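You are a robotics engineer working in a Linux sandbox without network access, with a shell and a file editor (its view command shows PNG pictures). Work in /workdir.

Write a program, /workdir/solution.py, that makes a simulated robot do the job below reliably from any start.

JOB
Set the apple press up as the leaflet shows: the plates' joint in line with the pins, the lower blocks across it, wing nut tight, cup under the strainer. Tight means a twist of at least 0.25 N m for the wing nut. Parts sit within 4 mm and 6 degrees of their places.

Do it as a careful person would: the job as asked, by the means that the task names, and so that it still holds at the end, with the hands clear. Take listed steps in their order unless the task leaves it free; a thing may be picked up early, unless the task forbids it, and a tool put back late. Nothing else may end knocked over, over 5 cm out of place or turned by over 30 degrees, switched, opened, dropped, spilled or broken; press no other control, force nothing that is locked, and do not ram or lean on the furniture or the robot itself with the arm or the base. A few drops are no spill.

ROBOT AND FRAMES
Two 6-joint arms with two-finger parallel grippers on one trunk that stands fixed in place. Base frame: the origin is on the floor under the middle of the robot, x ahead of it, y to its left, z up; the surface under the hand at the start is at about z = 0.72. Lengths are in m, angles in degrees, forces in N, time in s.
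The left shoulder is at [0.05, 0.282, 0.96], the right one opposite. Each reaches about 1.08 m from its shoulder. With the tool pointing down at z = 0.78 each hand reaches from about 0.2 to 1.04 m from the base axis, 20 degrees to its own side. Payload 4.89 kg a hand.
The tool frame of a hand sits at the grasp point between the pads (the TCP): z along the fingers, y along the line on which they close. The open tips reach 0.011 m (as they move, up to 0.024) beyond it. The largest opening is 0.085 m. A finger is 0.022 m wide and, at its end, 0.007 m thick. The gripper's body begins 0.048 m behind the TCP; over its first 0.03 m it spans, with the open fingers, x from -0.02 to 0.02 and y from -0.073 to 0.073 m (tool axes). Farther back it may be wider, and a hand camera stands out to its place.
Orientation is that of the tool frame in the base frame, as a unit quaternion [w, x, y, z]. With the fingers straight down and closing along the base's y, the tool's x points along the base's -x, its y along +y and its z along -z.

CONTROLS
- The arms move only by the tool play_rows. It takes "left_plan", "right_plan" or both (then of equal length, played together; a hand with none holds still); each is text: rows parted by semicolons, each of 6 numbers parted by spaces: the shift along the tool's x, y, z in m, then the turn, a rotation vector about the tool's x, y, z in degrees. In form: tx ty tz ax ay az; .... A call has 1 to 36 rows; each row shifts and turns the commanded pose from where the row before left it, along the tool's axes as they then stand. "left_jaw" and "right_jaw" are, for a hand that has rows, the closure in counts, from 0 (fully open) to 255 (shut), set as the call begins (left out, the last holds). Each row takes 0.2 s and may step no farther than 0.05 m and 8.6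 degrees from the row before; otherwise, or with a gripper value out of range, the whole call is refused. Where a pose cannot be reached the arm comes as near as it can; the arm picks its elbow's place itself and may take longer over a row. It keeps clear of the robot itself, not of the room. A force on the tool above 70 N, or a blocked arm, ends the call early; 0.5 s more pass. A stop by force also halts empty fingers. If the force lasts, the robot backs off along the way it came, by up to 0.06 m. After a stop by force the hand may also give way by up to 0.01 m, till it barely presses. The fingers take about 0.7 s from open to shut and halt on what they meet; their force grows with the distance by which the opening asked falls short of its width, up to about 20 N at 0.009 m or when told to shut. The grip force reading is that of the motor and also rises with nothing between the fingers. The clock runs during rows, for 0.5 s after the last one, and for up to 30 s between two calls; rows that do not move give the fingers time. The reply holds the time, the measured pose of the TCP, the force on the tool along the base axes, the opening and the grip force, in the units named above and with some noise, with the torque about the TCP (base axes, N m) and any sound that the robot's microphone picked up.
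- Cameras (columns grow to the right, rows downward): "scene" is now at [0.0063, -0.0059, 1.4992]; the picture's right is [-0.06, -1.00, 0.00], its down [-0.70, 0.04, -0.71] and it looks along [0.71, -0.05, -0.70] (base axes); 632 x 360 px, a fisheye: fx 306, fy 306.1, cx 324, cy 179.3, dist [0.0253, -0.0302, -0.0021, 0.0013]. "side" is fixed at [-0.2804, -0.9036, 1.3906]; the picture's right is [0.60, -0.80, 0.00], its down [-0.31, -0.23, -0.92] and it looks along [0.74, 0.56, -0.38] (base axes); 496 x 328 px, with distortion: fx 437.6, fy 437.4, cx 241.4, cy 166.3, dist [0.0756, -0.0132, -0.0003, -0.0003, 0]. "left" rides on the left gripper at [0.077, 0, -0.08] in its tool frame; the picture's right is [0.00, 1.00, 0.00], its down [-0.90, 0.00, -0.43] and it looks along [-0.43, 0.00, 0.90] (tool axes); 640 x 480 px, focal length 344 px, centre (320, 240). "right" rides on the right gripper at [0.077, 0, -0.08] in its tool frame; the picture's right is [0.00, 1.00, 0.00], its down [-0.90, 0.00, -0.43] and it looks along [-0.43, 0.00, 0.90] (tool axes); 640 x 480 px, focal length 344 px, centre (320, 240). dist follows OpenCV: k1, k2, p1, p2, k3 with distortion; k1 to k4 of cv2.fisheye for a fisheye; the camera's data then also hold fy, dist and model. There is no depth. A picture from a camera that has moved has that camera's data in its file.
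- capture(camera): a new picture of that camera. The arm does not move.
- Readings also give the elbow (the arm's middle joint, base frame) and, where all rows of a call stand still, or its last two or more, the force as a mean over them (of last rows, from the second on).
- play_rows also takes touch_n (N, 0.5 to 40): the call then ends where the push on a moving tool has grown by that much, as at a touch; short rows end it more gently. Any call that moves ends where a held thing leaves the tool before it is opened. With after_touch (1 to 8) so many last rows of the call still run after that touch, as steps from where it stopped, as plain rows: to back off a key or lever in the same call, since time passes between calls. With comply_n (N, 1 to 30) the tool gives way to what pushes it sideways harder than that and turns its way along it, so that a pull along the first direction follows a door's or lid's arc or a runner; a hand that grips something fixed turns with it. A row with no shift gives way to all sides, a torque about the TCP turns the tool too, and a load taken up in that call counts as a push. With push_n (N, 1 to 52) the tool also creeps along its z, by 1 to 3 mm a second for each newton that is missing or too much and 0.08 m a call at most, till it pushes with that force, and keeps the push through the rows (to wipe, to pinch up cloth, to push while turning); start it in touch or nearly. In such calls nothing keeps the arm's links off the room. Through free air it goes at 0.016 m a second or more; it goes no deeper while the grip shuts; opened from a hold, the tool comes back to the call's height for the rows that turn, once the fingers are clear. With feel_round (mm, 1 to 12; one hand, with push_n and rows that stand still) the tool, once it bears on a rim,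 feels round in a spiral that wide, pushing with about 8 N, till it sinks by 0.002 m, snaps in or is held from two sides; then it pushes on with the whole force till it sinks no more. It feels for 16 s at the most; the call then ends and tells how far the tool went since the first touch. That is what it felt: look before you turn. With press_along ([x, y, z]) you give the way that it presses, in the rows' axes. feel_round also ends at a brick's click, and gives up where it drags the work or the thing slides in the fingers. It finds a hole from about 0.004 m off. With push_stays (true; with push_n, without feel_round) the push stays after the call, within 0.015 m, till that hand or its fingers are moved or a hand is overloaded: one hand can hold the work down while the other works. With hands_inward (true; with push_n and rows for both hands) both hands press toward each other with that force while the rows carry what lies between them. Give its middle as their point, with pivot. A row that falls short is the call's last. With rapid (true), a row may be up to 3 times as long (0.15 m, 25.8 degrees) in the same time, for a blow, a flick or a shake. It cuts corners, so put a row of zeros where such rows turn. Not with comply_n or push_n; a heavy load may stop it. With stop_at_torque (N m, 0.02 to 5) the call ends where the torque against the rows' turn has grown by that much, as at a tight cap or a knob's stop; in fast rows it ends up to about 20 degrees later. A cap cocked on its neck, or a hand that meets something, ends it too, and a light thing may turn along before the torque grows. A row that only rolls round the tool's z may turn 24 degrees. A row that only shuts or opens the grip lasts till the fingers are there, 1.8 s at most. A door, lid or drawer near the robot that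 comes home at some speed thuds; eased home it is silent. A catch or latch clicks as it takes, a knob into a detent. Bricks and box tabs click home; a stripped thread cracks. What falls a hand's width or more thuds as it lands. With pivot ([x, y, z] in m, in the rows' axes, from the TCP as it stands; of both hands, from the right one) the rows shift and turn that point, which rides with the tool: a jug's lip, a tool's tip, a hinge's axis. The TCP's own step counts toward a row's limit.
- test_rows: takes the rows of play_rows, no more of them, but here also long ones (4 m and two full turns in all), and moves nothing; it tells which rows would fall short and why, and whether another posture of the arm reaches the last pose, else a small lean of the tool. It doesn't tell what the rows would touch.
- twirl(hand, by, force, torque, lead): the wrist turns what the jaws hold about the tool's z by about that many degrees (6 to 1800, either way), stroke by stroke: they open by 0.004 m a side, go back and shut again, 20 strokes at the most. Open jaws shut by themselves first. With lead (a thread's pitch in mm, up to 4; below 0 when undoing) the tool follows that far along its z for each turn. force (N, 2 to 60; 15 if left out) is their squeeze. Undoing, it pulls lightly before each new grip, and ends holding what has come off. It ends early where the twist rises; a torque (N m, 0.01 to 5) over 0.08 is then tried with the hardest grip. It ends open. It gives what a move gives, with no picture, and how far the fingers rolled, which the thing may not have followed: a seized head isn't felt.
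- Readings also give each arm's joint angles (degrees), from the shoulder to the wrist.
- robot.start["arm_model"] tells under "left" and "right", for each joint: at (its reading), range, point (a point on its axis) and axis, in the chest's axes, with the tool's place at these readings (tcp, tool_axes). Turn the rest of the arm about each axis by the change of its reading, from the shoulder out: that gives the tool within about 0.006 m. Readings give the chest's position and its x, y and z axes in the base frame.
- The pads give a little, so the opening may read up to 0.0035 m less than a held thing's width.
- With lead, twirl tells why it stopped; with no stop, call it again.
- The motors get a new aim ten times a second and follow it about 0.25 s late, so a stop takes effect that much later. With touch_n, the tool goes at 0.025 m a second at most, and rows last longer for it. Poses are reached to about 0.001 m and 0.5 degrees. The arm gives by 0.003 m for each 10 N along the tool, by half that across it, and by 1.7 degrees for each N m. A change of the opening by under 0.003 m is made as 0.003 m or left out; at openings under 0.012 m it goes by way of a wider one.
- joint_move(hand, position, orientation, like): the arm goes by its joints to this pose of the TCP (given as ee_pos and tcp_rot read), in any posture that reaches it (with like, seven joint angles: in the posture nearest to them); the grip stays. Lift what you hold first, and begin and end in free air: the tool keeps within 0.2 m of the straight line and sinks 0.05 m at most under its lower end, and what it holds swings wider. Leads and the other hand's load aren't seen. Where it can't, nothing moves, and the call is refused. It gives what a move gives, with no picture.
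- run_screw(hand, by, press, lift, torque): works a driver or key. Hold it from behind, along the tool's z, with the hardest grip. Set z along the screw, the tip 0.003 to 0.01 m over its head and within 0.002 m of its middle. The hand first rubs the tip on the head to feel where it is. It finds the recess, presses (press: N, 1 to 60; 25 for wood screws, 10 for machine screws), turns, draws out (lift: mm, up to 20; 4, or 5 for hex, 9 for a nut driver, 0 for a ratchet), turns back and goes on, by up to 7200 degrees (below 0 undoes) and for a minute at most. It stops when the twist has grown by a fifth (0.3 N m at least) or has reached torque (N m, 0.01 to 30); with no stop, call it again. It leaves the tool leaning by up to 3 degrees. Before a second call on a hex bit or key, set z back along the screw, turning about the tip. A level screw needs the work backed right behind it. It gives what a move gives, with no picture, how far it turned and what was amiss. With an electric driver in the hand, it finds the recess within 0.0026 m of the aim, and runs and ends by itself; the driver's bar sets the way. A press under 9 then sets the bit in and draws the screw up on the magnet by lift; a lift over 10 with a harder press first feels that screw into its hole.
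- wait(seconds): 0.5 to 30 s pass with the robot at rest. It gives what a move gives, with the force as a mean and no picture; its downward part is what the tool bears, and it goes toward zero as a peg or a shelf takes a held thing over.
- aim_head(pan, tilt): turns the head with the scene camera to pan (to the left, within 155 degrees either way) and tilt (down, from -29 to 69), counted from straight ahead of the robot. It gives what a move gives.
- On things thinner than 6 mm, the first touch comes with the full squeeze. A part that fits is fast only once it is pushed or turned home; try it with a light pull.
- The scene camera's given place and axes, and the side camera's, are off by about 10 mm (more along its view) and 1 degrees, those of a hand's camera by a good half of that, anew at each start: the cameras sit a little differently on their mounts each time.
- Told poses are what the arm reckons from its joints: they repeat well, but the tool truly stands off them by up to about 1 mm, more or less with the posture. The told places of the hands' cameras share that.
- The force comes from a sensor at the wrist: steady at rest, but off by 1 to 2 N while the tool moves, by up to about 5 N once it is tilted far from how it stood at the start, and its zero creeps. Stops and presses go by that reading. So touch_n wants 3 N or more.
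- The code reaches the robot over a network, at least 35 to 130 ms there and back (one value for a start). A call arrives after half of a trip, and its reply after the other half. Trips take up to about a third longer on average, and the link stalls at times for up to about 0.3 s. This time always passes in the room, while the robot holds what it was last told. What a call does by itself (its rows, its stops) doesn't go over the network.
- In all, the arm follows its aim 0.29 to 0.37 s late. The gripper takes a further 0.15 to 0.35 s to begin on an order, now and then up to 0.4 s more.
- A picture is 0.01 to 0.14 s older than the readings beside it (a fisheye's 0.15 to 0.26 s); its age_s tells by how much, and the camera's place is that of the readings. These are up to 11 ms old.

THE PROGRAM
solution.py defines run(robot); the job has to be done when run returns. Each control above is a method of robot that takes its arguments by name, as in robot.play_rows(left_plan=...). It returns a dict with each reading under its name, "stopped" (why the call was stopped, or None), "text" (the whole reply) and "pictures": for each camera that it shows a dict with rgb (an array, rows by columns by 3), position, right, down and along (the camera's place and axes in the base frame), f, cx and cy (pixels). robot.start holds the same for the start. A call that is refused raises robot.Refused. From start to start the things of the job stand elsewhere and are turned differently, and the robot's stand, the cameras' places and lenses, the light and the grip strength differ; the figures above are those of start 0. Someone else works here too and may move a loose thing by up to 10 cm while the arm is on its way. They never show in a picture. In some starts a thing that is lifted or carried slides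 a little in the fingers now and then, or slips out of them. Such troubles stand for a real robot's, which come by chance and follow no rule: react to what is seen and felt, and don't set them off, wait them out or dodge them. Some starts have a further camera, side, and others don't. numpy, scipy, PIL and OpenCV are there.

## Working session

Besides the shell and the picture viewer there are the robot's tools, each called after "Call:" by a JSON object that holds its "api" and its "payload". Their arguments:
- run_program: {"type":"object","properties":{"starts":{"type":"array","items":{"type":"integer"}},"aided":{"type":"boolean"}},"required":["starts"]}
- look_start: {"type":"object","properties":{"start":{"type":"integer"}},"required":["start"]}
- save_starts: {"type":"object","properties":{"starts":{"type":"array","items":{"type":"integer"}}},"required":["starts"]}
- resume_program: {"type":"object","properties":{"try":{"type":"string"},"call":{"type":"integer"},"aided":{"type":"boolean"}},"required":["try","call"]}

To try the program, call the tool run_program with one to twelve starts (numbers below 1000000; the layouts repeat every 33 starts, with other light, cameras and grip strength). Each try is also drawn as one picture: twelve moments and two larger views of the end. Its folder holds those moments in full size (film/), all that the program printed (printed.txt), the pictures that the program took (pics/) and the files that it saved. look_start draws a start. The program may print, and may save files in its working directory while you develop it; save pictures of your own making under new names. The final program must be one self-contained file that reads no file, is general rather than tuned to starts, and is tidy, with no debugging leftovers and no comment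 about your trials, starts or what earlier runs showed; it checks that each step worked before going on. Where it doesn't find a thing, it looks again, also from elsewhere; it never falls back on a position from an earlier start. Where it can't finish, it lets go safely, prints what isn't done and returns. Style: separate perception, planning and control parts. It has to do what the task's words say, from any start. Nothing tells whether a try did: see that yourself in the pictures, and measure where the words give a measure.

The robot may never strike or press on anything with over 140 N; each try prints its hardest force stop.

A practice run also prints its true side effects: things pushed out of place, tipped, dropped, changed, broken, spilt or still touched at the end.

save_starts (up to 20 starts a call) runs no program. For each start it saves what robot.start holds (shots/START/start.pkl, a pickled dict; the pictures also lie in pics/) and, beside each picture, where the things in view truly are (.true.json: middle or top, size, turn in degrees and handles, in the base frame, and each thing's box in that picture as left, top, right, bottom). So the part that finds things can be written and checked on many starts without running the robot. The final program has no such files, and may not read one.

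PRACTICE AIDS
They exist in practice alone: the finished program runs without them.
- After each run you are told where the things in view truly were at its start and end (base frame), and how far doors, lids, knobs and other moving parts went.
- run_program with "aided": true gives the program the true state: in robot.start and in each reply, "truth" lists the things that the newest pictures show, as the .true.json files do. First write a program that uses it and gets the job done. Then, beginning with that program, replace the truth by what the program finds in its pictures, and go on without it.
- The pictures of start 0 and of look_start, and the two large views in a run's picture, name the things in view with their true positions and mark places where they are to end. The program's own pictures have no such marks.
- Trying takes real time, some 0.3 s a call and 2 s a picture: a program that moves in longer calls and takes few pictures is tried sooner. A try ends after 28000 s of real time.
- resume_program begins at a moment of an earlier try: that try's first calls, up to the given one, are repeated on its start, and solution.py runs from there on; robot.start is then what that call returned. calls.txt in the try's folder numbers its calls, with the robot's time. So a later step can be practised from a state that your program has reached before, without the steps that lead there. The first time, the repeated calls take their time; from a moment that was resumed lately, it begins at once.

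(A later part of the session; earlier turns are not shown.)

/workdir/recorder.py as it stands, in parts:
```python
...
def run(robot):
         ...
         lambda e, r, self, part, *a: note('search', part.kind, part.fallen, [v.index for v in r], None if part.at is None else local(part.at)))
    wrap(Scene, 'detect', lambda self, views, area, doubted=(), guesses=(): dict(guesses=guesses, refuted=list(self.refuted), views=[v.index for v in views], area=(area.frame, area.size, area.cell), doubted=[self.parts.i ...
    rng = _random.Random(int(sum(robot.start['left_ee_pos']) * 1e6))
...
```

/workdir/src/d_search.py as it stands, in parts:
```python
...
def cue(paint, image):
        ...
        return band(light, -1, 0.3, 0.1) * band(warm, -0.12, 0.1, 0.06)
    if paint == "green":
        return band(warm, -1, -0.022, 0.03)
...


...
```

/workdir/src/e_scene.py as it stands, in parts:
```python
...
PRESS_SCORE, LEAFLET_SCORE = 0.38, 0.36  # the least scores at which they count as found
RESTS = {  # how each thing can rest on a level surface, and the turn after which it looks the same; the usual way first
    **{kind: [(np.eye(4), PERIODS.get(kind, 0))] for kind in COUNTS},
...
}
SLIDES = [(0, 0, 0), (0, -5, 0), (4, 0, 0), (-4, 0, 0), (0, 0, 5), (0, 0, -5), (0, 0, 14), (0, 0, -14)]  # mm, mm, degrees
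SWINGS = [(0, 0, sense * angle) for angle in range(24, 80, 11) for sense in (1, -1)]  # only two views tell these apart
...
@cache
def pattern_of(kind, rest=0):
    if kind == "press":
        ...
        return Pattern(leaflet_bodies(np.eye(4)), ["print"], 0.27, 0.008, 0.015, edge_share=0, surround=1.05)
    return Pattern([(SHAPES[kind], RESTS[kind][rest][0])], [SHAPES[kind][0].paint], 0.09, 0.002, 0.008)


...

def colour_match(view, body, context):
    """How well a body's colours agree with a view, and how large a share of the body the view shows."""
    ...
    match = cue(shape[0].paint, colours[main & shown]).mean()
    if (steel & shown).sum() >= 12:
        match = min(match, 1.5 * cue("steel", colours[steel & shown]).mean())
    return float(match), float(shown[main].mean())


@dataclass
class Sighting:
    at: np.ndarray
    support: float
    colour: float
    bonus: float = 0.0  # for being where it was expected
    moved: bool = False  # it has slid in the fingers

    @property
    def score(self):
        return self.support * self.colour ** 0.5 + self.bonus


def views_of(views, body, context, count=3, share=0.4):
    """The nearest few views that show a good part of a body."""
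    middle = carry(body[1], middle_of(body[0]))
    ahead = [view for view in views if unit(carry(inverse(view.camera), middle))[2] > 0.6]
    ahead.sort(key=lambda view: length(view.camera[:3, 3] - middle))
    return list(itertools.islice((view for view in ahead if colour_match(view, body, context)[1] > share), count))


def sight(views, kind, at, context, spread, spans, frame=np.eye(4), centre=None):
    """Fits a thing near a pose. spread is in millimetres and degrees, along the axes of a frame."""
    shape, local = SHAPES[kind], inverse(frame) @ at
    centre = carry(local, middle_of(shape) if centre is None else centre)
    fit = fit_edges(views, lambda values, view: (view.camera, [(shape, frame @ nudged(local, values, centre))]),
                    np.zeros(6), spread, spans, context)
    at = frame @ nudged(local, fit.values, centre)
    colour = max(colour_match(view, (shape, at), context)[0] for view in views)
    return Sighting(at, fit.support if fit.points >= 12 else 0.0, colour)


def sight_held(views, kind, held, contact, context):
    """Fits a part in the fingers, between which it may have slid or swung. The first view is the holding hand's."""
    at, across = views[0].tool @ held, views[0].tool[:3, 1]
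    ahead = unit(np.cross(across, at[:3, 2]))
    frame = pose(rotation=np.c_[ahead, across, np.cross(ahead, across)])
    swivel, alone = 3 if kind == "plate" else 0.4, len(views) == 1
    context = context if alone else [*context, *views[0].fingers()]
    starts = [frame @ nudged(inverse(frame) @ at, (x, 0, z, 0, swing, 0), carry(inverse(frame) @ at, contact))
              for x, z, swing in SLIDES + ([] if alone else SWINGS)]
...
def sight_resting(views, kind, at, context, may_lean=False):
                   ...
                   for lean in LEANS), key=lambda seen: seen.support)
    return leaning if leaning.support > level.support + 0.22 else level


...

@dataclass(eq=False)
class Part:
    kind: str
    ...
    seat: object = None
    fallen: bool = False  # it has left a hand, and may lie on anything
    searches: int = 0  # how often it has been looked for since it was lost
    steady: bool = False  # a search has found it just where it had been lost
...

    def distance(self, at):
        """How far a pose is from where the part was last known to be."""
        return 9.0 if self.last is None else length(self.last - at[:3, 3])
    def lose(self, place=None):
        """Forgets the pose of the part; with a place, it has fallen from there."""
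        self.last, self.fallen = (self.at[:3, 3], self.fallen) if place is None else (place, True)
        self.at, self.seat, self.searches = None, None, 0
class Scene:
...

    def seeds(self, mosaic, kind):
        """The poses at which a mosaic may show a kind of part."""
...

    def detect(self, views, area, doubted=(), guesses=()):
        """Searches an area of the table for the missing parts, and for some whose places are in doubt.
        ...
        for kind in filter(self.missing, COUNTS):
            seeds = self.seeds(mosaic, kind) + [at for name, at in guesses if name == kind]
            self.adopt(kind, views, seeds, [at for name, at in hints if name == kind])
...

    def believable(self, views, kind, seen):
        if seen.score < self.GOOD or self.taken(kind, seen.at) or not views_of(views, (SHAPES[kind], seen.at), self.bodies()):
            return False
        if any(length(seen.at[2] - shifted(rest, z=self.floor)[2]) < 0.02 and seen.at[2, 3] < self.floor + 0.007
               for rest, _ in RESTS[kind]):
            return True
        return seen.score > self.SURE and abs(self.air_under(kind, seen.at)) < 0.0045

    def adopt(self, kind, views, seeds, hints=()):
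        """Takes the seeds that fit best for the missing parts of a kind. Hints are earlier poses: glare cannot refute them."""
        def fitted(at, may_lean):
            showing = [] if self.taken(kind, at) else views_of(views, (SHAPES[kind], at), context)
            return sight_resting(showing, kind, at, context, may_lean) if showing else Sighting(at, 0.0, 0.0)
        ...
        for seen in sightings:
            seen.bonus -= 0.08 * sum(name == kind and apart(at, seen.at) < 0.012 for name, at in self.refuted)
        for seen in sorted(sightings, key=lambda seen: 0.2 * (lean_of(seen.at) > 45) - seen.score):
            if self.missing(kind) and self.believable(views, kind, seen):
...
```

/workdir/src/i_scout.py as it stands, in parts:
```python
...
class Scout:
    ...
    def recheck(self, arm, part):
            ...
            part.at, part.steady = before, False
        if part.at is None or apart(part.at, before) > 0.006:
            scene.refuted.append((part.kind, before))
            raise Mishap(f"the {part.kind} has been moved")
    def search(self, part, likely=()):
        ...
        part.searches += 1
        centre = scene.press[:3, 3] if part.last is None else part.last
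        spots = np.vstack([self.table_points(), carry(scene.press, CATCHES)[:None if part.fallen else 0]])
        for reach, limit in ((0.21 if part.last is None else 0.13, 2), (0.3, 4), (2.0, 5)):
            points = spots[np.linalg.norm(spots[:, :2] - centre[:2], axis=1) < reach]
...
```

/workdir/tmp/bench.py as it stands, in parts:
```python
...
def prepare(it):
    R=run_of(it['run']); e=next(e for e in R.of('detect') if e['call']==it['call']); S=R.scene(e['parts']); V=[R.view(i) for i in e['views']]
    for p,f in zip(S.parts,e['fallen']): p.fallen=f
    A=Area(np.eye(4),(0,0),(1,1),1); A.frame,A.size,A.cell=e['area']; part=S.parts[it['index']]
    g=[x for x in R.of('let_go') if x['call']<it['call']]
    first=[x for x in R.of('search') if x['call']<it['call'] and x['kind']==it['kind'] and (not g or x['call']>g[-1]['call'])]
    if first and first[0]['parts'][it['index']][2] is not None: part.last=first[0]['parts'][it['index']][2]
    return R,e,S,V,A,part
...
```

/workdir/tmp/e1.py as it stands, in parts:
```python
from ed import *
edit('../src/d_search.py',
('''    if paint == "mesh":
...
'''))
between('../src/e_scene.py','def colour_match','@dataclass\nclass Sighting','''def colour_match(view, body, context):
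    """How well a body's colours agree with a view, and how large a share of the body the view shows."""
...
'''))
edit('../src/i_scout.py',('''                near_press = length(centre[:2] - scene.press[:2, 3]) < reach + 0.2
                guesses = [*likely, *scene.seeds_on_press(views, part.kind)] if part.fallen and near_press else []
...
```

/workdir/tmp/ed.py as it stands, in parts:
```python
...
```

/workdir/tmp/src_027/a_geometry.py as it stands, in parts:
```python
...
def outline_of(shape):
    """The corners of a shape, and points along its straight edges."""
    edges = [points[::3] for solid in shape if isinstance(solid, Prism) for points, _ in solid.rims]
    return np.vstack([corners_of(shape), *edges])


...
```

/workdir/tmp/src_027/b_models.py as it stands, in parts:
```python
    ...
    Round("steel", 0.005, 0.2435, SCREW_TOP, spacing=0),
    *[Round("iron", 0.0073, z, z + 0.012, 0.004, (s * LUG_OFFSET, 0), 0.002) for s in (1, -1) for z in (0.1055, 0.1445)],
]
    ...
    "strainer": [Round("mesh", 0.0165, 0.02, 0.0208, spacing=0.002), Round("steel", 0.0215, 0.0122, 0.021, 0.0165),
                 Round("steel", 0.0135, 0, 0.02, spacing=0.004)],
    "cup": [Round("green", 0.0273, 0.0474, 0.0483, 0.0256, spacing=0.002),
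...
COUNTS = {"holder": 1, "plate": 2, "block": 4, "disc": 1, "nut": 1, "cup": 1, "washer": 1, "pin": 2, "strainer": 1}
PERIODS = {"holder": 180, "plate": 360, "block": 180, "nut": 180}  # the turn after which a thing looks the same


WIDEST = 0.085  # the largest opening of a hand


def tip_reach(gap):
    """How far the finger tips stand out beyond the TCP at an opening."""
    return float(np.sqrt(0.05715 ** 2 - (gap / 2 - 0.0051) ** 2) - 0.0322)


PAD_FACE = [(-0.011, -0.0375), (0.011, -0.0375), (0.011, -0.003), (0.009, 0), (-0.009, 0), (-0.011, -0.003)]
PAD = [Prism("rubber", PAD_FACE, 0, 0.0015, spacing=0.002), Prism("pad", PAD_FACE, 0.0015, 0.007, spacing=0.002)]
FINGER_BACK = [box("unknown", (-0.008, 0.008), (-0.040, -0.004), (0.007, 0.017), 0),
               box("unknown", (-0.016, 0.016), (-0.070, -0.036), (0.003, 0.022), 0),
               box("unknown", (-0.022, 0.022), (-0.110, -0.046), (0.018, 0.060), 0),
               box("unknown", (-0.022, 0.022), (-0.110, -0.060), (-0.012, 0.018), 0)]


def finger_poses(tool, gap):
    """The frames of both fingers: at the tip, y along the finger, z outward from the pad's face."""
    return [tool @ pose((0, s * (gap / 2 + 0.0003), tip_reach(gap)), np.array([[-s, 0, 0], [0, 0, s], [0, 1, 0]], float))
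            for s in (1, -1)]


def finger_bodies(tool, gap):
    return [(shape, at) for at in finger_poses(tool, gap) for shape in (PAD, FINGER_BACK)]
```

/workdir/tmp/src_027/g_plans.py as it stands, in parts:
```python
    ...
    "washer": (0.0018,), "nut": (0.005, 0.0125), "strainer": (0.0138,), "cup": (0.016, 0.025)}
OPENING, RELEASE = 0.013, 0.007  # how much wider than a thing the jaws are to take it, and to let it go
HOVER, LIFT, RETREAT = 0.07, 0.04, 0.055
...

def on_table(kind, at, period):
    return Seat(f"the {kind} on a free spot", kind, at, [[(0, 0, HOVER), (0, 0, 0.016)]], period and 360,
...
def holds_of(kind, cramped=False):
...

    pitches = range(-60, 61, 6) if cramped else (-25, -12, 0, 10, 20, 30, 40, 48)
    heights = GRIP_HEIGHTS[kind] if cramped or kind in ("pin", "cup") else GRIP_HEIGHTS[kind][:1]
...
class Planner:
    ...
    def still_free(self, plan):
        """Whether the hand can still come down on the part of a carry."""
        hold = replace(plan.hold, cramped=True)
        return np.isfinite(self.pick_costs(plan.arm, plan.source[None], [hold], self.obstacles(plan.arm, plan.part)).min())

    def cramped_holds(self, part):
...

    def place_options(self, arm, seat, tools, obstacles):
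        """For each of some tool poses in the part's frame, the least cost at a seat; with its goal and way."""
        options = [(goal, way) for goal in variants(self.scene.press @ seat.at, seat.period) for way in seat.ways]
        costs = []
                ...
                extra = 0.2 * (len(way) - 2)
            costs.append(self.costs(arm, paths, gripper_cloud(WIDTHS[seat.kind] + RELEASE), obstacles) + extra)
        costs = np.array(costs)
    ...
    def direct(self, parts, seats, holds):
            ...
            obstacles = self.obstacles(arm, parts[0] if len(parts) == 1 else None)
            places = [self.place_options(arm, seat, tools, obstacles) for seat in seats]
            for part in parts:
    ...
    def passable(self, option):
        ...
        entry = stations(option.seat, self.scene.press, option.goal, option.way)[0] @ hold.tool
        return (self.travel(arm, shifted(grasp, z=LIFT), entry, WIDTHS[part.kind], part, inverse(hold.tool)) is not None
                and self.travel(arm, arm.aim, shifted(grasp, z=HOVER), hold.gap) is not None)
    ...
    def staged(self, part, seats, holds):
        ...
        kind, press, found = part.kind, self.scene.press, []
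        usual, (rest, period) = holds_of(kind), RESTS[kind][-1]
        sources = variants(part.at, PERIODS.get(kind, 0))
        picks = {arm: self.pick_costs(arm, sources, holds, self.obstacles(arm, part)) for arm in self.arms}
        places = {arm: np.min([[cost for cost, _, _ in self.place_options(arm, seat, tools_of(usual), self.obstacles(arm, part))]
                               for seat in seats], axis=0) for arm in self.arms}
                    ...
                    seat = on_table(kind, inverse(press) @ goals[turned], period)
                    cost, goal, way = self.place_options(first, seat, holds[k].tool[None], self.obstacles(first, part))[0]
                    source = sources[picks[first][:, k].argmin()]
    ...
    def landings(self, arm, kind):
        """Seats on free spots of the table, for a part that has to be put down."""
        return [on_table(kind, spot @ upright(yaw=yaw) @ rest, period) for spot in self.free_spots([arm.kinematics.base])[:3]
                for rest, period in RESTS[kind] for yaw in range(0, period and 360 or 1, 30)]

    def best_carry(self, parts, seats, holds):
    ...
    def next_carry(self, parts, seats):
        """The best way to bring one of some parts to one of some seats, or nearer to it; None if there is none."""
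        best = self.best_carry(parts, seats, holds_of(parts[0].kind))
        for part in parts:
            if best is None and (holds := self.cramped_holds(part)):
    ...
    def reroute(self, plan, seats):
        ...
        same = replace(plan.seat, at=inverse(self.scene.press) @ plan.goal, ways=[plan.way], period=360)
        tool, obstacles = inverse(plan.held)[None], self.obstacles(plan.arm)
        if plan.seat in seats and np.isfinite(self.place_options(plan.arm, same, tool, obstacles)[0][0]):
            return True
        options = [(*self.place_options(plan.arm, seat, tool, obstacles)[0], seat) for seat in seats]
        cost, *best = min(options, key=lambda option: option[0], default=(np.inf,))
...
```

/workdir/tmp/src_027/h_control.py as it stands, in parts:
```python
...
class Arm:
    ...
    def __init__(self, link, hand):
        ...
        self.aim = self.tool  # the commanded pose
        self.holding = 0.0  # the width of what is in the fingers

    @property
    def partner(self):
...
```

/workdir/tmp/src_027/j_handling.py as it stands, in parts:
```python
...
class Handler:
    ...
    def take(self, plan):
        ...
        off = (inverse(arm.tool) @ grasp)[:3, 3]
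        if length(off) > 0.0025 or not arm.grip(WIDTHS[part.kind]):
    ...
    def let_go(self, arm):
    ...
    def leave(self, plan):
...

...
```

```bash
cd /workdir/tmp; cat > e2.py <<'EOF'
from ed import *
edit('../src/a_geometry.py',
('''    """The corners of a shape, and points along its straight edges."""
    edges = [points[::3] for solid in shape if isinstance(solid, Prism) for points, _ in solid.rims]
    return np.vstack([corners_of(shape), *edges])
''','''    """The corners of a shape, and points along its straight edges and up its long shafts."""
    edges = [points[::3] for solid in shape if isinstance(solid, Prism) for points, _ in solid.rims]
    shafts = [(*corner, z) for solid in shape if solid.high - solid.low > 0.04
              for corner in solid.hull[::4] for z in np.arange(solid.low, solid.high, 0.006)]
    return np.vstack([corners_of(shape), *edges, *shafts])
'''))
edit('../src/b_models.py',('Round("steel", 0.0135, 0, 0.02, spacing=0.004)','Round("mesh", 0.0135, 0, 0.02, spacing=0.004)'),
('''the turn after which a thing looks the same

''','''the turn after which a thing looks the same


@dataclass
class Rest:
    """A way in which a thing rests on a level surface."""
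    at: np.ndarray
    period: float  # the turn after which it looks the same; 0 for any
    paint: str  # what tells it from above

    @classmethod
    def tipped(cls, kind, rotation, period=360, paint=None):
        """The rest of a thing that is so turned, with its middle over the origin."""
        shape, at = SHAPES[kind], pose(rotation=rotation)
        x, y, _ = carry(at, middle_of(shape))
        return cls(shifted(at, -x, -y, -carry(at, corners_of(shape))[:, 2].min()), period, paint or shape[0].paint)


UPRIGHT = {kind: Rest(upright(z=0.004 if kind == "pin" else 0), PERIODS.get(kind, 0), shape[0].paint)
           for kind, shape in SHAPES.items()}
OVERTURNED = {  # how else a thing may rest after a fall
    "pin": [Rest.tipped("pin", (0, 85, 0))],
    "block": [Rest.tipped("block", (0, 90, 0), 90)],
    "nut": [Rest.tipped("nut", turn((90, 0, 0)) @ turn((0, 0, roll))) for roll in (18, -18)],
    "strainer": [Rest.tipped("strainer", (0, 57, 0)), Rest.tipped("strainer", (0, 180, 0), 0)],
    "cup": [Rest.tipped("cup", (0, 85.5, 0), paint="enamel")],
}
'''),
('''@dataclass
class Rest:''','''@dataclass(eq=False)
class Rest:'''))
edit('../src/d_search.py',('if paint == "green":','if paint in ("green", "enamel"):'))
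between('../src/e_scene.py','RESTS = {','SLIDES = ','')
edit('../src/e_scene.py',
('def pattern_of(kind, rest=0):','def pattern_of(kind, rest=None):'),
('Pattern([(SHAPES[kind], RESTS[kind][rest][0])], [SHAPES[kind][0].paint], 0.09, 0.002, 0.008)','Pattern([(SHAPES[kind], rest.at)], [rest.paint], 0.09, 0.002, 0.008)'),
('''    if (steel & shown).sum() >= 12:
''','''    if (steel & shown).sum() > 0.7 * main.sum():
'''),
('''    fallen: bool = False  # it has left a hand, and may lie on anything
''','''    fell_from: np.ndarray = None  # where it left a hand; since then it may lie on anything, and any way up
'''),
('''    def distance(self, at):
''','''    @property
    def fallen(self):
        return self.fell_from is not None

    def distance(self, at):
'''),
('self.last, self.fallen = (self.at[:3, 3], self.fallen) if place is None else (place, True)','self.last, self.fell_from = (self.at[:3, 3], self.fell_from) if place is None else (place, place)'),
('''        if any(length(seen.at[2] - shifted(rest, z=self.floor)[2]) < 0.02 and seen.at[2, 3] < self.floor + 0.007
               for rest, _ in RESTS[kind]):
''','''        if any(length(seen.at[2, :3] - rest.at[2, :3]) < 0.02 and seen.at[2, 3] - rest.at[2, 3] < self.floor + 0.005
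               for rest in self.rests(kind)):
'''),
('0.2 * (lean_of(seen.at) > 45) - seen.score','0.05 * (lean_of(seen.at) > 45) - seen.score'))
between('../src/e_scene.py','    def seeds(','    def detect','''    def rests(self, kind):
        """The ways in which a missing part of a kind may rest."""
        fallen = any(part.fallen for part in self.missing(kind))
        return [UPRIGHT[kind], *(OVERTURNED.get(kind, []) if fallen else [])]

    def seeds(self, mosaic, kind, rests):
        """The poses at which a mosaic may show a kind of part."""
        return [at @ rest.at for rest in rests
                for score, at in mosaic.sweep(pattern_of(kind, rest), np.arange(0, max(rest.period, 1), 12),
                                              len(self.missing(kind)) + 3, 0.02) if score > 0.15]

    def seeds_aloft(self, views, part):
        """The poses at which some views may show a fallen part lying on the press, or on other parts."""
        kind, (*place, top), seeds = part.kind, part.fell_from, []
        ledges = [(shifted(self.press, z=height), reach) for height, reach in LEDGES]
        ledges += [(upright(*place, self.floor + height), 0.16) for height in HEAPS]
        for frame, reach in ledges:
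            if frame[2, 3] < top + 0.01 and length(frame[:2, 3] - place) < reach + 0.2:
                above = [solid for solid in PRESS if self.floor + solid.high > frame[2, 3] + 0.03]
                mosaic = Mosaic(views, Area.around(frame, reach, 0.002), [(above, self.press), *self.fixtures()[1:]])
                seeds += self.seeds(mosaic, kind, OVERTURNED[kind] if kind == "pin" else self.rests(kind))
        return [at for at in seeds if -0.005 < self.air_under(kind, at) < 0.008]

''')
edit('../src/e_scene.py',('seeds = self.seeds(mosaic, kind) + ','seeds = self.seeds(mosaic, kind, self.rests(kind)) + '))
edit('../src/i_scout.py',
('''        centre = scene.press[:3, 3] if part.last is None else part.last
''','''        last = scene.press[:3, 3] if part.last is None else part.last
        origin = part.fell_from if part.fallen else last
'''),
('for reach, limit in ((0.21 if part.last is None else 0.13, 2), (0.3, 4), (2.0, 5)):','for centre, reach, limit in ((last, 0.21 if part.last is None else 0.13, 2), (origin, 0.3, 4), (origin, 2.0, 5)):'),
('''        if part.at is None or apart(part.at, before) > 0.006:
''','''        if part.at is None or apart(part.at, before) > 0.006 or lean_of(inverse(before) @ part.at) > 20:
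'''))
edit('../src/j_handling.py',
('not arm.grip(WIDTHS[part.kind]):\n            self.scene.refuted','not arm.grip(plan.hold.width):\n            self.scene.refuted'),
('''            part.fallen = True
''','''            part.fell_from = part.at[:3, 3]
'''),
('''        part.seat, part.fallen = seat if seat.final else None, False
''','''        part.seat, part.fell_from = seat if seat.final else None, None
        if lean_of(part.at) > 20:
            part.lose(part.at[:3, 3])
'''),
('self.scout.go(arm, way_in[0], WIDTHS[part.kind] + RELEASE)','self.scout.go(arm, way_in[0], plan.hold.width + RELEASE)'),
('if not arm.feel(way_in[1:]) and arm.grip(WIDTHS[part.kind]):','if not arm.feel(way_in[1:]) and arm.grip(plan.hold.width):'),
('arm.set_gap(min(arm.gap + RELEASE, WIDEST))','arm.set_gap(arm.gap + RELEASE)'))
edit('../src/h_control.py',('''        self.holding = 0.0
        for _ in range(3):
''','''        self.holding, gap = 0.0, min(gap, WIDEST)
        for _ in range(3):
'''))
f='../src/g_plans.py'
between(f,'@dataclass\nclass Hold','    pitches = range(-60','''@dataclass
class Hold:
    """How the tool stands in a part's frame while it holds the part."""
    tool: np.ndarray
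    contact: np.ndarray
    cost: float
    width: float
    cramped: bool = False

    @property
    def gap(self):
        """The opening with which the hand comes down."""
        return min(self.width + (RELEASE if self.cramped else OPENING), WIDEST)


def hold_from_above(width, place, yaw, pitch, lead, cost=0.0, cramped=False):
    """A hold with the fingers down to a place; if they lean, their tips are so much ahead of it."""
    ahead = place[:2] + lead * np.clip(pitch / 25, -1, 1) * heading(yaw)
    tip = (*ahead, place[2] + 0.011 * abs(np.sin(np.radians(pitch))))
    cost += (pitch / (32 if pitch > 0 or cramped else 22)) ** 2
    return Hold(tip_pose(tip, yaw, pitch, width), np.add(place, (0, 0, 0.005)), cost, width, cramped)


def righting_holds(part):
    """The holds for a part that lies so that none of its usual ones is open; else None."""
    if part.kind == "nut" and lean_of(part.at) > 60:
        yaw = bearing(part.at[2, :2])
        return [hold_from_above(WING_SPAN, (0, 0, 0.004), yaw, pitch, 0.006, cramped=True)
                for pitch in range(-60, 61, 5)]
    if part.kind == "strainer" and lean_of(part.at) > 120:
        flip = pose((0, 0, 0.021), (180, 0, 0))
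        holds = [hold_from_above(WIDTHS[part.kind], (0, 0, 0.0015), yaw, pitch, 0.002, cramped=True)
                 for yaw in (0, 180) for pitch in range(-44, 65, 4)]
        return [replace(hold, tool=flip @ hold.tool, contact=carry(flip, hold.contact)) for hold in holds]
    return None


@cache
def holds_of(kind, cramped=False):
    """The ways to hold a kind of part, but for those that follow from its symmetry.

    The set for cramped places is finer, leans farther, and comes down with a narrower opening.
    """
    width = WIDTHS[kind]

    def hold(x, y, lowest, yaw, pitch, lead=0.007, cost=0.0):
        return hold_from_above(width, (x, y, lowest), yaw, pitch, lead, cost, cramped)

    def lying(x, z, pitch, cost):
        return Hold(tip_pose((x, 0, z), 0, pitch, width), np.array([0, 0, 0.058]), cost, width, cramped)

''')
edit(f,
('''OPENING, RELEASE =''','''WING_SPAN = 0.078  # the width of a nut that lies on its side
OPENING, RELEASE ='''),
('''def on_table(kind, at, period):''','''def stopover(part):
    """How a part is put down on the way. An upturned strainer is let go leaning, so that it tips onto its side."""
    if part.kind == "strainer" and lean_of(part.at) > 120:
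        return Rest.tipped(part.kind, (0, 74, 0))
    return OVERTURNED["pin"][0] if part.kind == "pin" else UPRIGHT[part.kind]


def on_table(kind, at, period):'''),
('''        hold = replace(plan.hold, cramped=True)
        return np.isfinite(self.pick_costs(plan.arm, plan.source[None], [hold], self.obstacles(plan.arm, plan.part)).min())
''','''        obstacles = self.obstacles(plan.arm, plan.part)
        tools = np.array([shifted(plan.source @ plan.hold.tool, z=z) for z in (0, 0.025, HOVER)])
        return np.isfinite(self.costs(plan.arm, tools[None], gripper_cloud(plan.hold.gap, True), obstacles)[0])
'''),
('''    def place_options(self, arm, seat, tools, obstacles):
        """For each of some tool poses in the part's frame, the least cost at a seat; with its goal and way."""
''','''    def place_options(self, arm, seat, holds, obstacles):
        """For each of some holds, the least cost at a seat; with its goal and way."""
        tools, cloud = tools_of(holds), gripper_cloud(min(holds[0].width + RELEASE, WIDEST))
'''),
('gripper_cloud(WIDTHS[seat.kind] + RELEASE), obstacles) + extra)','cloud, obstacles) + extra)'),
('self.place_options(arm, seat, tools, obstacles) for seat','self.place_options(arm, seat, holds, obstacles) for seat'),
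('entry, WIDTHS[part.kind], part,','entry, hold.width, part,'),
('''        usual, (rest, period) = holds_of(kind), RESTS[kind][-1]
''','''        usual, rest, period = holds_of(kind), stopover(part).at, stopover(part).period
'''),
('self.place_options(arm, seat, tools_of(usual), self','self.place_options(arm, seat, usual, self'),
('seat, holds[k].tool[None], self','seat, [holds[k]], self'),
('''        return [on_table(kind, spot @ upright(yaw=yaw) @ rest, period) for spot in self.free_spots([arm.kinematics.base])[:3]
                for rest, period in RESTS[kind] for yaw in range(0, period and 360 or 1, 30)]
''','''        return [on_table(kind, spot @ upright(yaw=yaw) @ rest.at, rest.period)
                for spot in self.free_spots([arm.kinematics.base])[:3]
                for rest in (UPRIGHT[kind], *OVERTURNED.get(kind, [])[:kind == "pin"])
                for yaw in range(0, 360 if rest.period else 1, 30)]
'''),
('''        best = self.best_carry(parts, seats, holds_of(parts[0].kind))
''','''        if holds := righting_holds(parts[0]):
            return next(filter(self.passable, self.staged(parts[0], seats, holds)[:25]), None)
        best = self.best_carry(parts, seats, holds_of(parts[0].kind))
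'''),
('''        tool, obstacles = inverse(plan.held)[None], self.obstacles(plan.arm)
''','''        holds, obstacles = [replace(plan.hold, tool=inverse(plan.held))], self.obstacles(plan.arm)
'''),
('same, tool, obstacles)','same, holds, obstacles)'),('seat, tool, obstacles)[0], seat)','seat, holds, obstacles)[0], seat)'))
edit('bench.py',("    for p,f in zip(S.parts,e['fallen']): p.fallen=f\n","    for p,f in zip(S.parts,e['fallen']): p.fell_from=(p.last if p.last is not None else p.at[:3,3]) if f else None\n"),
("    g=[x for x in R.of('let_go') if x['call']<it['call']]\n","    g=[x for x in R.of('let_go') if x['call']<it['call'] and not (it['run'][:3]=='027' and it['kind']=='pin' and 'left the tool' in str([y[2].get('stopped') for y in R.log[x['call']-2:x['call']+1]]))]\n"),
("part.last=first[0]['parts'][it['index']][2]","part.fell_from=first[0]['parts'][it['index']][2]"))
edit('../recorder.py',("fallen=[p.fallen for p in self.parts]","fell=[p.fell_from for p in self.parts], fallen=[p.fallen for p in self.parts]"))
EOF
python e2.py; cd ..; python build.py; (timeout 1500 python tmp/bench.py all > tmp/bench1.txt 2>&1; cat tmp/bench1.txt)
```

```text
2560 lines
024_10:145 plate t0 got 374 | 0.58(s0.58 c0.98 n2 z-1 l0 e2) | 0.58(s0.58 c0.98 n1 z11 l0 e374) 10s
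025_14:70 pin t3 got 4 | 0.77(s0.84 c0.86 n2 z3 l0 e4) | 0.41(s0.47 c0.76 n2 z37 l85 e29) 12s
025_17:152 pin t3 got None | - | 0.13(s0.51 c0.07 n2 z105 l0 e16) 7s
025_17:161 pin t3 got 153 | - | 0.37(s0.45 c0.67 n2 z4 l0 e153) 8s
025_17:173 pin t3 got None | - | 0.25(s0.36 c0.50 n2 z4 l0 e293) 6s
025_17:187 pin t3 got 128 | - | 0.66(s0.68 c0.94 n1 z14 l85 e128) 9s
025_27:138 pin t0 got 32 | 0.77(s0.82 c0.87 n2 z104 l0 e1) | 0.55(s0.61 c0.82 n2 z148 l85 e32) 11s
026_30:164 pin t4 got 4 | 0.70(s0.77 c0.83 n2 z4 l0 e4) | 0.30(s0.35 c0.75 n2 z37 l85 e28) 9s
027_0:266 block t88 got 5 | 0.49(s0.50 c0.95 n2 z0 l0 e5) | 0.44(s0.45 c0.93 n2 z14 l0 e9) 7s
027_0:454 strainer t0 got 11 | 0.75(s0.75 c1.00 n2 z11 l0 e1) | 0.75(s0.75 c1.00 n2 z0 l0 e11) 14s
027_15:218 block t90 got 12 | 0.75(s0.76 c0.97 n2 z11 l0 e2) | 0.75(s0.76 c0.99 n2 z0 l0 e12) 10s
027_15:553 strainer t? got 9000 | - | 0.80(s0.80 c1.00 n2 z21 l180 e9000) 13s
027_15:572 strainer t? got 9000 | - | 0.80(s0.80 c1.00 n2 z21 l180 e9000) 14s
027_20:159 plate t0 got 391 | 0.53(s0.54 c0.99 n2 z0 l0 e1) | 0.60(s0.62 c0.94 n1 z11 l0 e391) 12s
027_20:173 plate t0 got 321 | - | 0.60(s0.61 c0.97 n2 z145 l0 e298) 15s
027_20:183 plate t0 got None | - | 0.46(s0.48 c0.89 n2 z181 l0 e320) 11s
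027_20:411 nut t90 got None | - | 0.26(s0.30 c0.76 n2 z161 l90 e435) 19s
027_24:82 pin t85 got None | - | 0.56(s0.58 c0.94 n2 z148 l85 e183) 10s
027_24:88 pin t85 got None | - | 0.33(s0.53 c0.40 n1 z148 l85 e134) 10s
027_24:100 pin t85 got None | - | 0.40(s0.50 c0.63 n3 z148 l85 e174) 16s
027_24:123 pin t85 got 312 | - | 0.39(s0.50 c0.61 n2 z4 l0 e312) 10s
027_26:76 pin t71 got 4 | 0.67(s0.71 c0.90 n2 z14 l85 e4) | 0.52(s0.64 c0.66 n2 z17 l85 e37) 13s
027_26:88 pin t71 got 4 | 0.65(s0.72 c0.80 n2 z14 l85 e4) | 0.51(s0.58 c0.77 n2 z17 l85 e32) 11s
027_26:101 pin t71 got 4 | 0.65(s0.71 c0.84 n2 z17 l85 e7) | 0.49(s0.57 c0.75 n2 z17 l85 e33) 12s
027_26:116 pin t71 got 4 | 0.65(s0.71 c0.84 n2 z14 l85 e4) | 0.47(s0.60 c0.61 n2 z17 l85 e34) 12s
027_26:128 pin t71 got 4 | 0.61(s0.69 c0.76 n2 z14 l85 e4) | 0.48(s0.60 c0.65 n2 z14 l85 e33) 12s
027_26:143 pin t71 got 4 | 0.63(s0.70 c0.80 n2 z14 l85 e4) | 0.46(s0.53 c0.77 n2 z14 l85 e36) 11s
027_26:155 pin t71 got 4 | 0.63(s0.71 c0.79 n2 z14 l85 e4) | 0.44(s0.52 c0.69 n2 z17 l85 e33) 12s
027_28:147 plate t12 got 7 | 0.47(s0.48 c0.97 n2 z14 l0 e7) | 0.44(s0.46 c0.92 n2 z164 l0 e214) 14s
027_28:172 plate t150 got None | 0.21(s0.21 c0.94 n2 z0 l0 e5) | 0.53(s0.55 c0.93 n2 z13 l0 e166) 15s
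027_28:184 plate t150 got None | 0.19(s0.19 c0.97 n3 z0 l0 e4) | 0.40(s0.40 c0.97 n3 z159 l0 e266) 23s
027_28:222 plate t150 got None | 0.19(s0.19 c0.98 n3 z0 l0 e4) | 0.41(s0.42 c0.95 n3 z14 l0 e168) 26s
027_28:258 plate t150 got 322 | 0.19(s0.20 c0.91 n2 z0 l0 e5) | 0.54(s0.57 c0.89 n1 z203 l0 e322) 11s
027_29:275 block t87 got 295 | 0.49(s0.49 c0.97 n2 z-0 l0 e7) | 0.65(s0.68 c0.92 n1 z248 l90 e295) 12s
027_30:243 pin t85 got 219 | - | 0.48(s0.54 c0.79 n2 z148 l85 e219) 11s
027_32:214 block t84 got 16 | 0.45(s0.45 c0.98 n2 z22 l0 e8) | 0.51(s0.51 c1.00 n2 z0 l0 e16) 9s
027_9:137 pin t85 got 4 | 0.52(s0.63 c0.67 n2 z3 l85 e4) | 0.43(s0.53 c0.64 n2 z14 l85 e47) 8s
027_9:162 pin t85 got 302 | 0.49(s0.67 c0.53 n2 z2 l85 e1) | 0.57(s0.59 c0.93 n1 z148 l85 e302) 11s
027_9:187 pin t85 got 50 | - | 0.44(s0.53 c0.69 n2 z2 l85 e50) 8s
027_9:222 pin t85 got 340 | 0.53(s0.76 c0.49 n2 z3 l85 e1) | 0.61(s0.68 c0.79 n2 z148 l85 e340) 12s
027_9:245 pin t85 got 304 | - | 0.53(s0.76 c0.48 n1 z148 l85 e304) 9s
good 50 near 12 false 19 none 10
```

```bash
cd /workdir/tmp; cat > e3.py <<'EOF'
from ed import *
f='../src/e_scene.py'
between(f,'def colour_match','@dataclass\nclass Sighting','''def colour_match(view, body, context, first=0):
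    """How well a view agrees with the paint of a body's first solid, and how large a share of that paint it shows."""
    shape, at = body
    corners = view.pixels(carry(inverse(view.camera) @ at, corners_of(shape[first:])))
    pixels = lattice(*np.linspace(corners.min(0), corners.max(0), 28).T)
    eye, rays = view.camera[:3, 3], view.rays(pixels, view.camera)
    depth, paint = cast(eye, rays, [body])
    shown = (depth < cast(eye, rays, [*context, *view.fingers()])[0]) & ((pixels > 0) & (pixels < view.size - 1)).all(1)
    painted = paint == PAINT_NAMES.index(shape[first].paint)
    if (shown & painted).sum() < 4:
        return 0.0, 0.0
    colours = sample(view.image, pixels[shown & painted][None])
    return float(cue(shape[first].paint, colours).mean()), float(shown[painted].mean())


def accent_shows(views, kind, at, context):
    """Whether the knob of a plate or the shaft of a lying pin has its colour, which tells them from wood and pulp."""
    if kind != "plate" and (kind != "pin" or lean_of(at) < 45):
        return True
    matches = [colour_match(view, (SHAPES[kind], at), context, 1) for view in views]
    return np.mean([match for match, share in matches if share > 0.5] or 0) > 0.45


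''')
between(f,'    def believable','    def adopt','''    def believable(self, views, kind, seen):
        if seen.score < self.GOOD or self.taken(kind, seen.at):
            return False
        showing, air = views_of(views, (SHAPES[kind], seen.at), self.bodies()), self.air_under(kind, seen.at)
        if not showing or not accent_shows(showing, kind, seen.at, self.bodies()):
            return False
        if any(length(seen.at[2, :3] - rest.at[2, :3]) < 0.02 and seen.at[2, 3] - rest.at[2, 3] < self.floor + 0.005
               for rest in self.rests(kind)):
            return distance_to((BOARD, self.press), carry(seen.at, outline_of(SHAPES[kind])) + (0, 0, 0.004)).min() > -0.003
        return seen.score > self.SURE and -0.003 < air < 0.0045

''')
edit(f,('''            seen.bonus -= 0.08 * sum(name == kind and apart(at, seen.at) < 0.012 for name, at in self.refuted)
''','''            seen.bonus -= 0.08 * sum(name == kind and apart(at, seen.at) < 0.012 for name, at in self.refuted)
'''),
('''        for seen in sorted(sightings, key=lambda seen: 0.05 * (lean_of(seen.at) > 45) - seen.score):
''','''        for seen in sorted(sightings, key=lambda seen: self.oddity(kind, seen.at) - seen.score):
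'''),
('''    def adopt(''','''    def oddity(self, kind, at):
        """How much less likely a pose is for a missing part: overturned, high up, or far from where it fell."""
        ran = [length(part.fell_from[:2] - at[:2, 3]) if part.fallen else 0 for part in self.missing(kind)]
        return 0.05 * (lean_of(at) > 45) + 0.1 * (at[2, 3] > self.floor + 0.08) + 0.5 * min(ran)

    def adopt('''),
('''    return leaning if leaning.support > level.support + 0.22 else level
''','''    sightlines = unit(np.array([view.camera[:3, 3] for view in views]) - centre)
    margin = 0.22 if (sightlines @ sightlines.T).min() > 0.9 else 0.06
    return leaning if leaning.support > level.support + margin else level
'''))
EOF
python e3.py; cd ..; (timeout 1500 python tmp/bench.py all > tmp/bench1.txt 2>&1; cat tmp/bench1.txt)
```

```text
Still running in the background as job /tmp/bash_jobs.1000/87ac5f338ab0 (pid 8155).
```

```bash
cat /workdir/tmp/bench1.txt | grep -v "027_26:1[0-9][0-9]\|t150\|t? "
```

```text
025_14:70 pin t3 got 4 | 0.77(s0.84 c0.86 n2 z3 l0 e4) | 0.41(s0.47 c0.76 n2 z37 l85 e29) 12s
025_17:152 pin t3 got None | - | 0.13(s0.51 c0.07 n2 z105 l0 e16) 6s
025_17:161 pin t3 got 153 | - | 0.37(s0.45 c0.67 n2 z4 l0 e153) 7s
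025_17:173 pin t3 got None | - | 0.25(s0.36 c0.50 n2 z4 l0 e293) 5s
025_17:187 pin t3 got None | - | 0.66(s0.68 c0.94 n1 z14 l85 e128) 9s
025_27:138 pin t0 got None | 0.77(s0.82 c0.87 n2 z104 l0 e1) | 0.71(s0.78 c0.84 n2 z158 l94 e36) 11s
026_30:164 pin t4 got 4 | 0.70(s0.77 c0.83 n2 z4 l0 e4) | 0.30(s0.35 c0.75 n2 z37 l85 e28) 10s
027_0:266 block t88 got 5 | 0.49(s0.50 c0.95 n2 z0 l0 e5) | 0.44(s0.45 c0.93 n2 z14 l0 e9) 7s
027_20:173 plate t0 got None | - | 0.60(s0.61 c0.97 n2 z145 l0 e298) 15s
027_20:183 plate t0 got None | - | 0.52(s0.54 c0.91 n2 z147 l7 e302) 12s
027_20:411 nut t90 got None | - | 0.35(s0.40 c0.75 n2 z167 l78 e437) 23s
027_24:82 pin t85 got None | - | 0.56(s0.58 c0.94 n2 z148 l85 e183) 13s
027_24:88 pin t85 got None | - | 0.34(s0.41 c0.68 n2 z148 l85 e167) 12s
027_24:100 pin t85 got None | - | 0.63(s0.74 c0.72 n1 z148 l85 e182) 20s
027_24:123 pin t85 got 312 | - | 0.39(s0.50 c0.61 n2 z4 l0 e312) 13s
027_26:76 pin t71 got 4 | 0.67(s0.71 c0.90 n2 z14 l85 e4) | 0.63(s0.67 c0.90 n2 z17 l85 e48) 16s
027_26:88 pin t71 got 4 | 0.65(s0.72 c0.80 n2 z14 l85 e4) | 0.56(s0.61 c0.83 n2 z14 l85 e35) 13s
027_28:147 plate t12 got 7 | 0.47(s0.48 c0.97 n2 z14 l0 e7) | 0.44(s0.46 c0.92 n2 z164 l0 e214) 15s
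027_29:275 block t87 got 295 | 0.49(s0.49 c0.97 n2 z-0 l0 e7) | 0.65(s0.68 c0.92 n1 z248 l90 e295) 14s
027_30:243 pin t85 got None | - | 0.48(s0.54 c0.79 n2 z148 l85 e219) 11s
027_32:214 block t84 got 16 | 0.45(s0.45 c0.98 n2 z22 l0 e8) | 0.51(s0.51 c1.00 n2 z0 l0 e16) 8s
027_9:137 pin t85 got 4 | 0.52(s0.63 c0.67 n2 z3 l85 e4) | 0.43(s0.53 c0.64 n2 z14 l85 e47) 8s
027_9:187 pin t85 got 42 | - | 0.44(s0.53 c0.69 n2 z2 l85 e50) 8s
027_9:245 pin t85 got None | - | 0.53(s0.76 c0.48 n1 z148 l85 e304) 8s
good 56 near 12 false 7 none 16
```

```bash
cd /workdir; python - <<'EOF'
import sys; sys.path.insert(0,'tmp')
from ed import *
edit('src/b_models.py',("(s * LUG_OFFSET, 0), 0.002) for s","(s * LUG_OFFSET, 0), 0.002, roomy=True)\n      for s"))
EOF
python tmp/bshow.py 027_0:266 027_29:275 027_32:214 027_28:147 027_26:76
```

```text
(no output)
```

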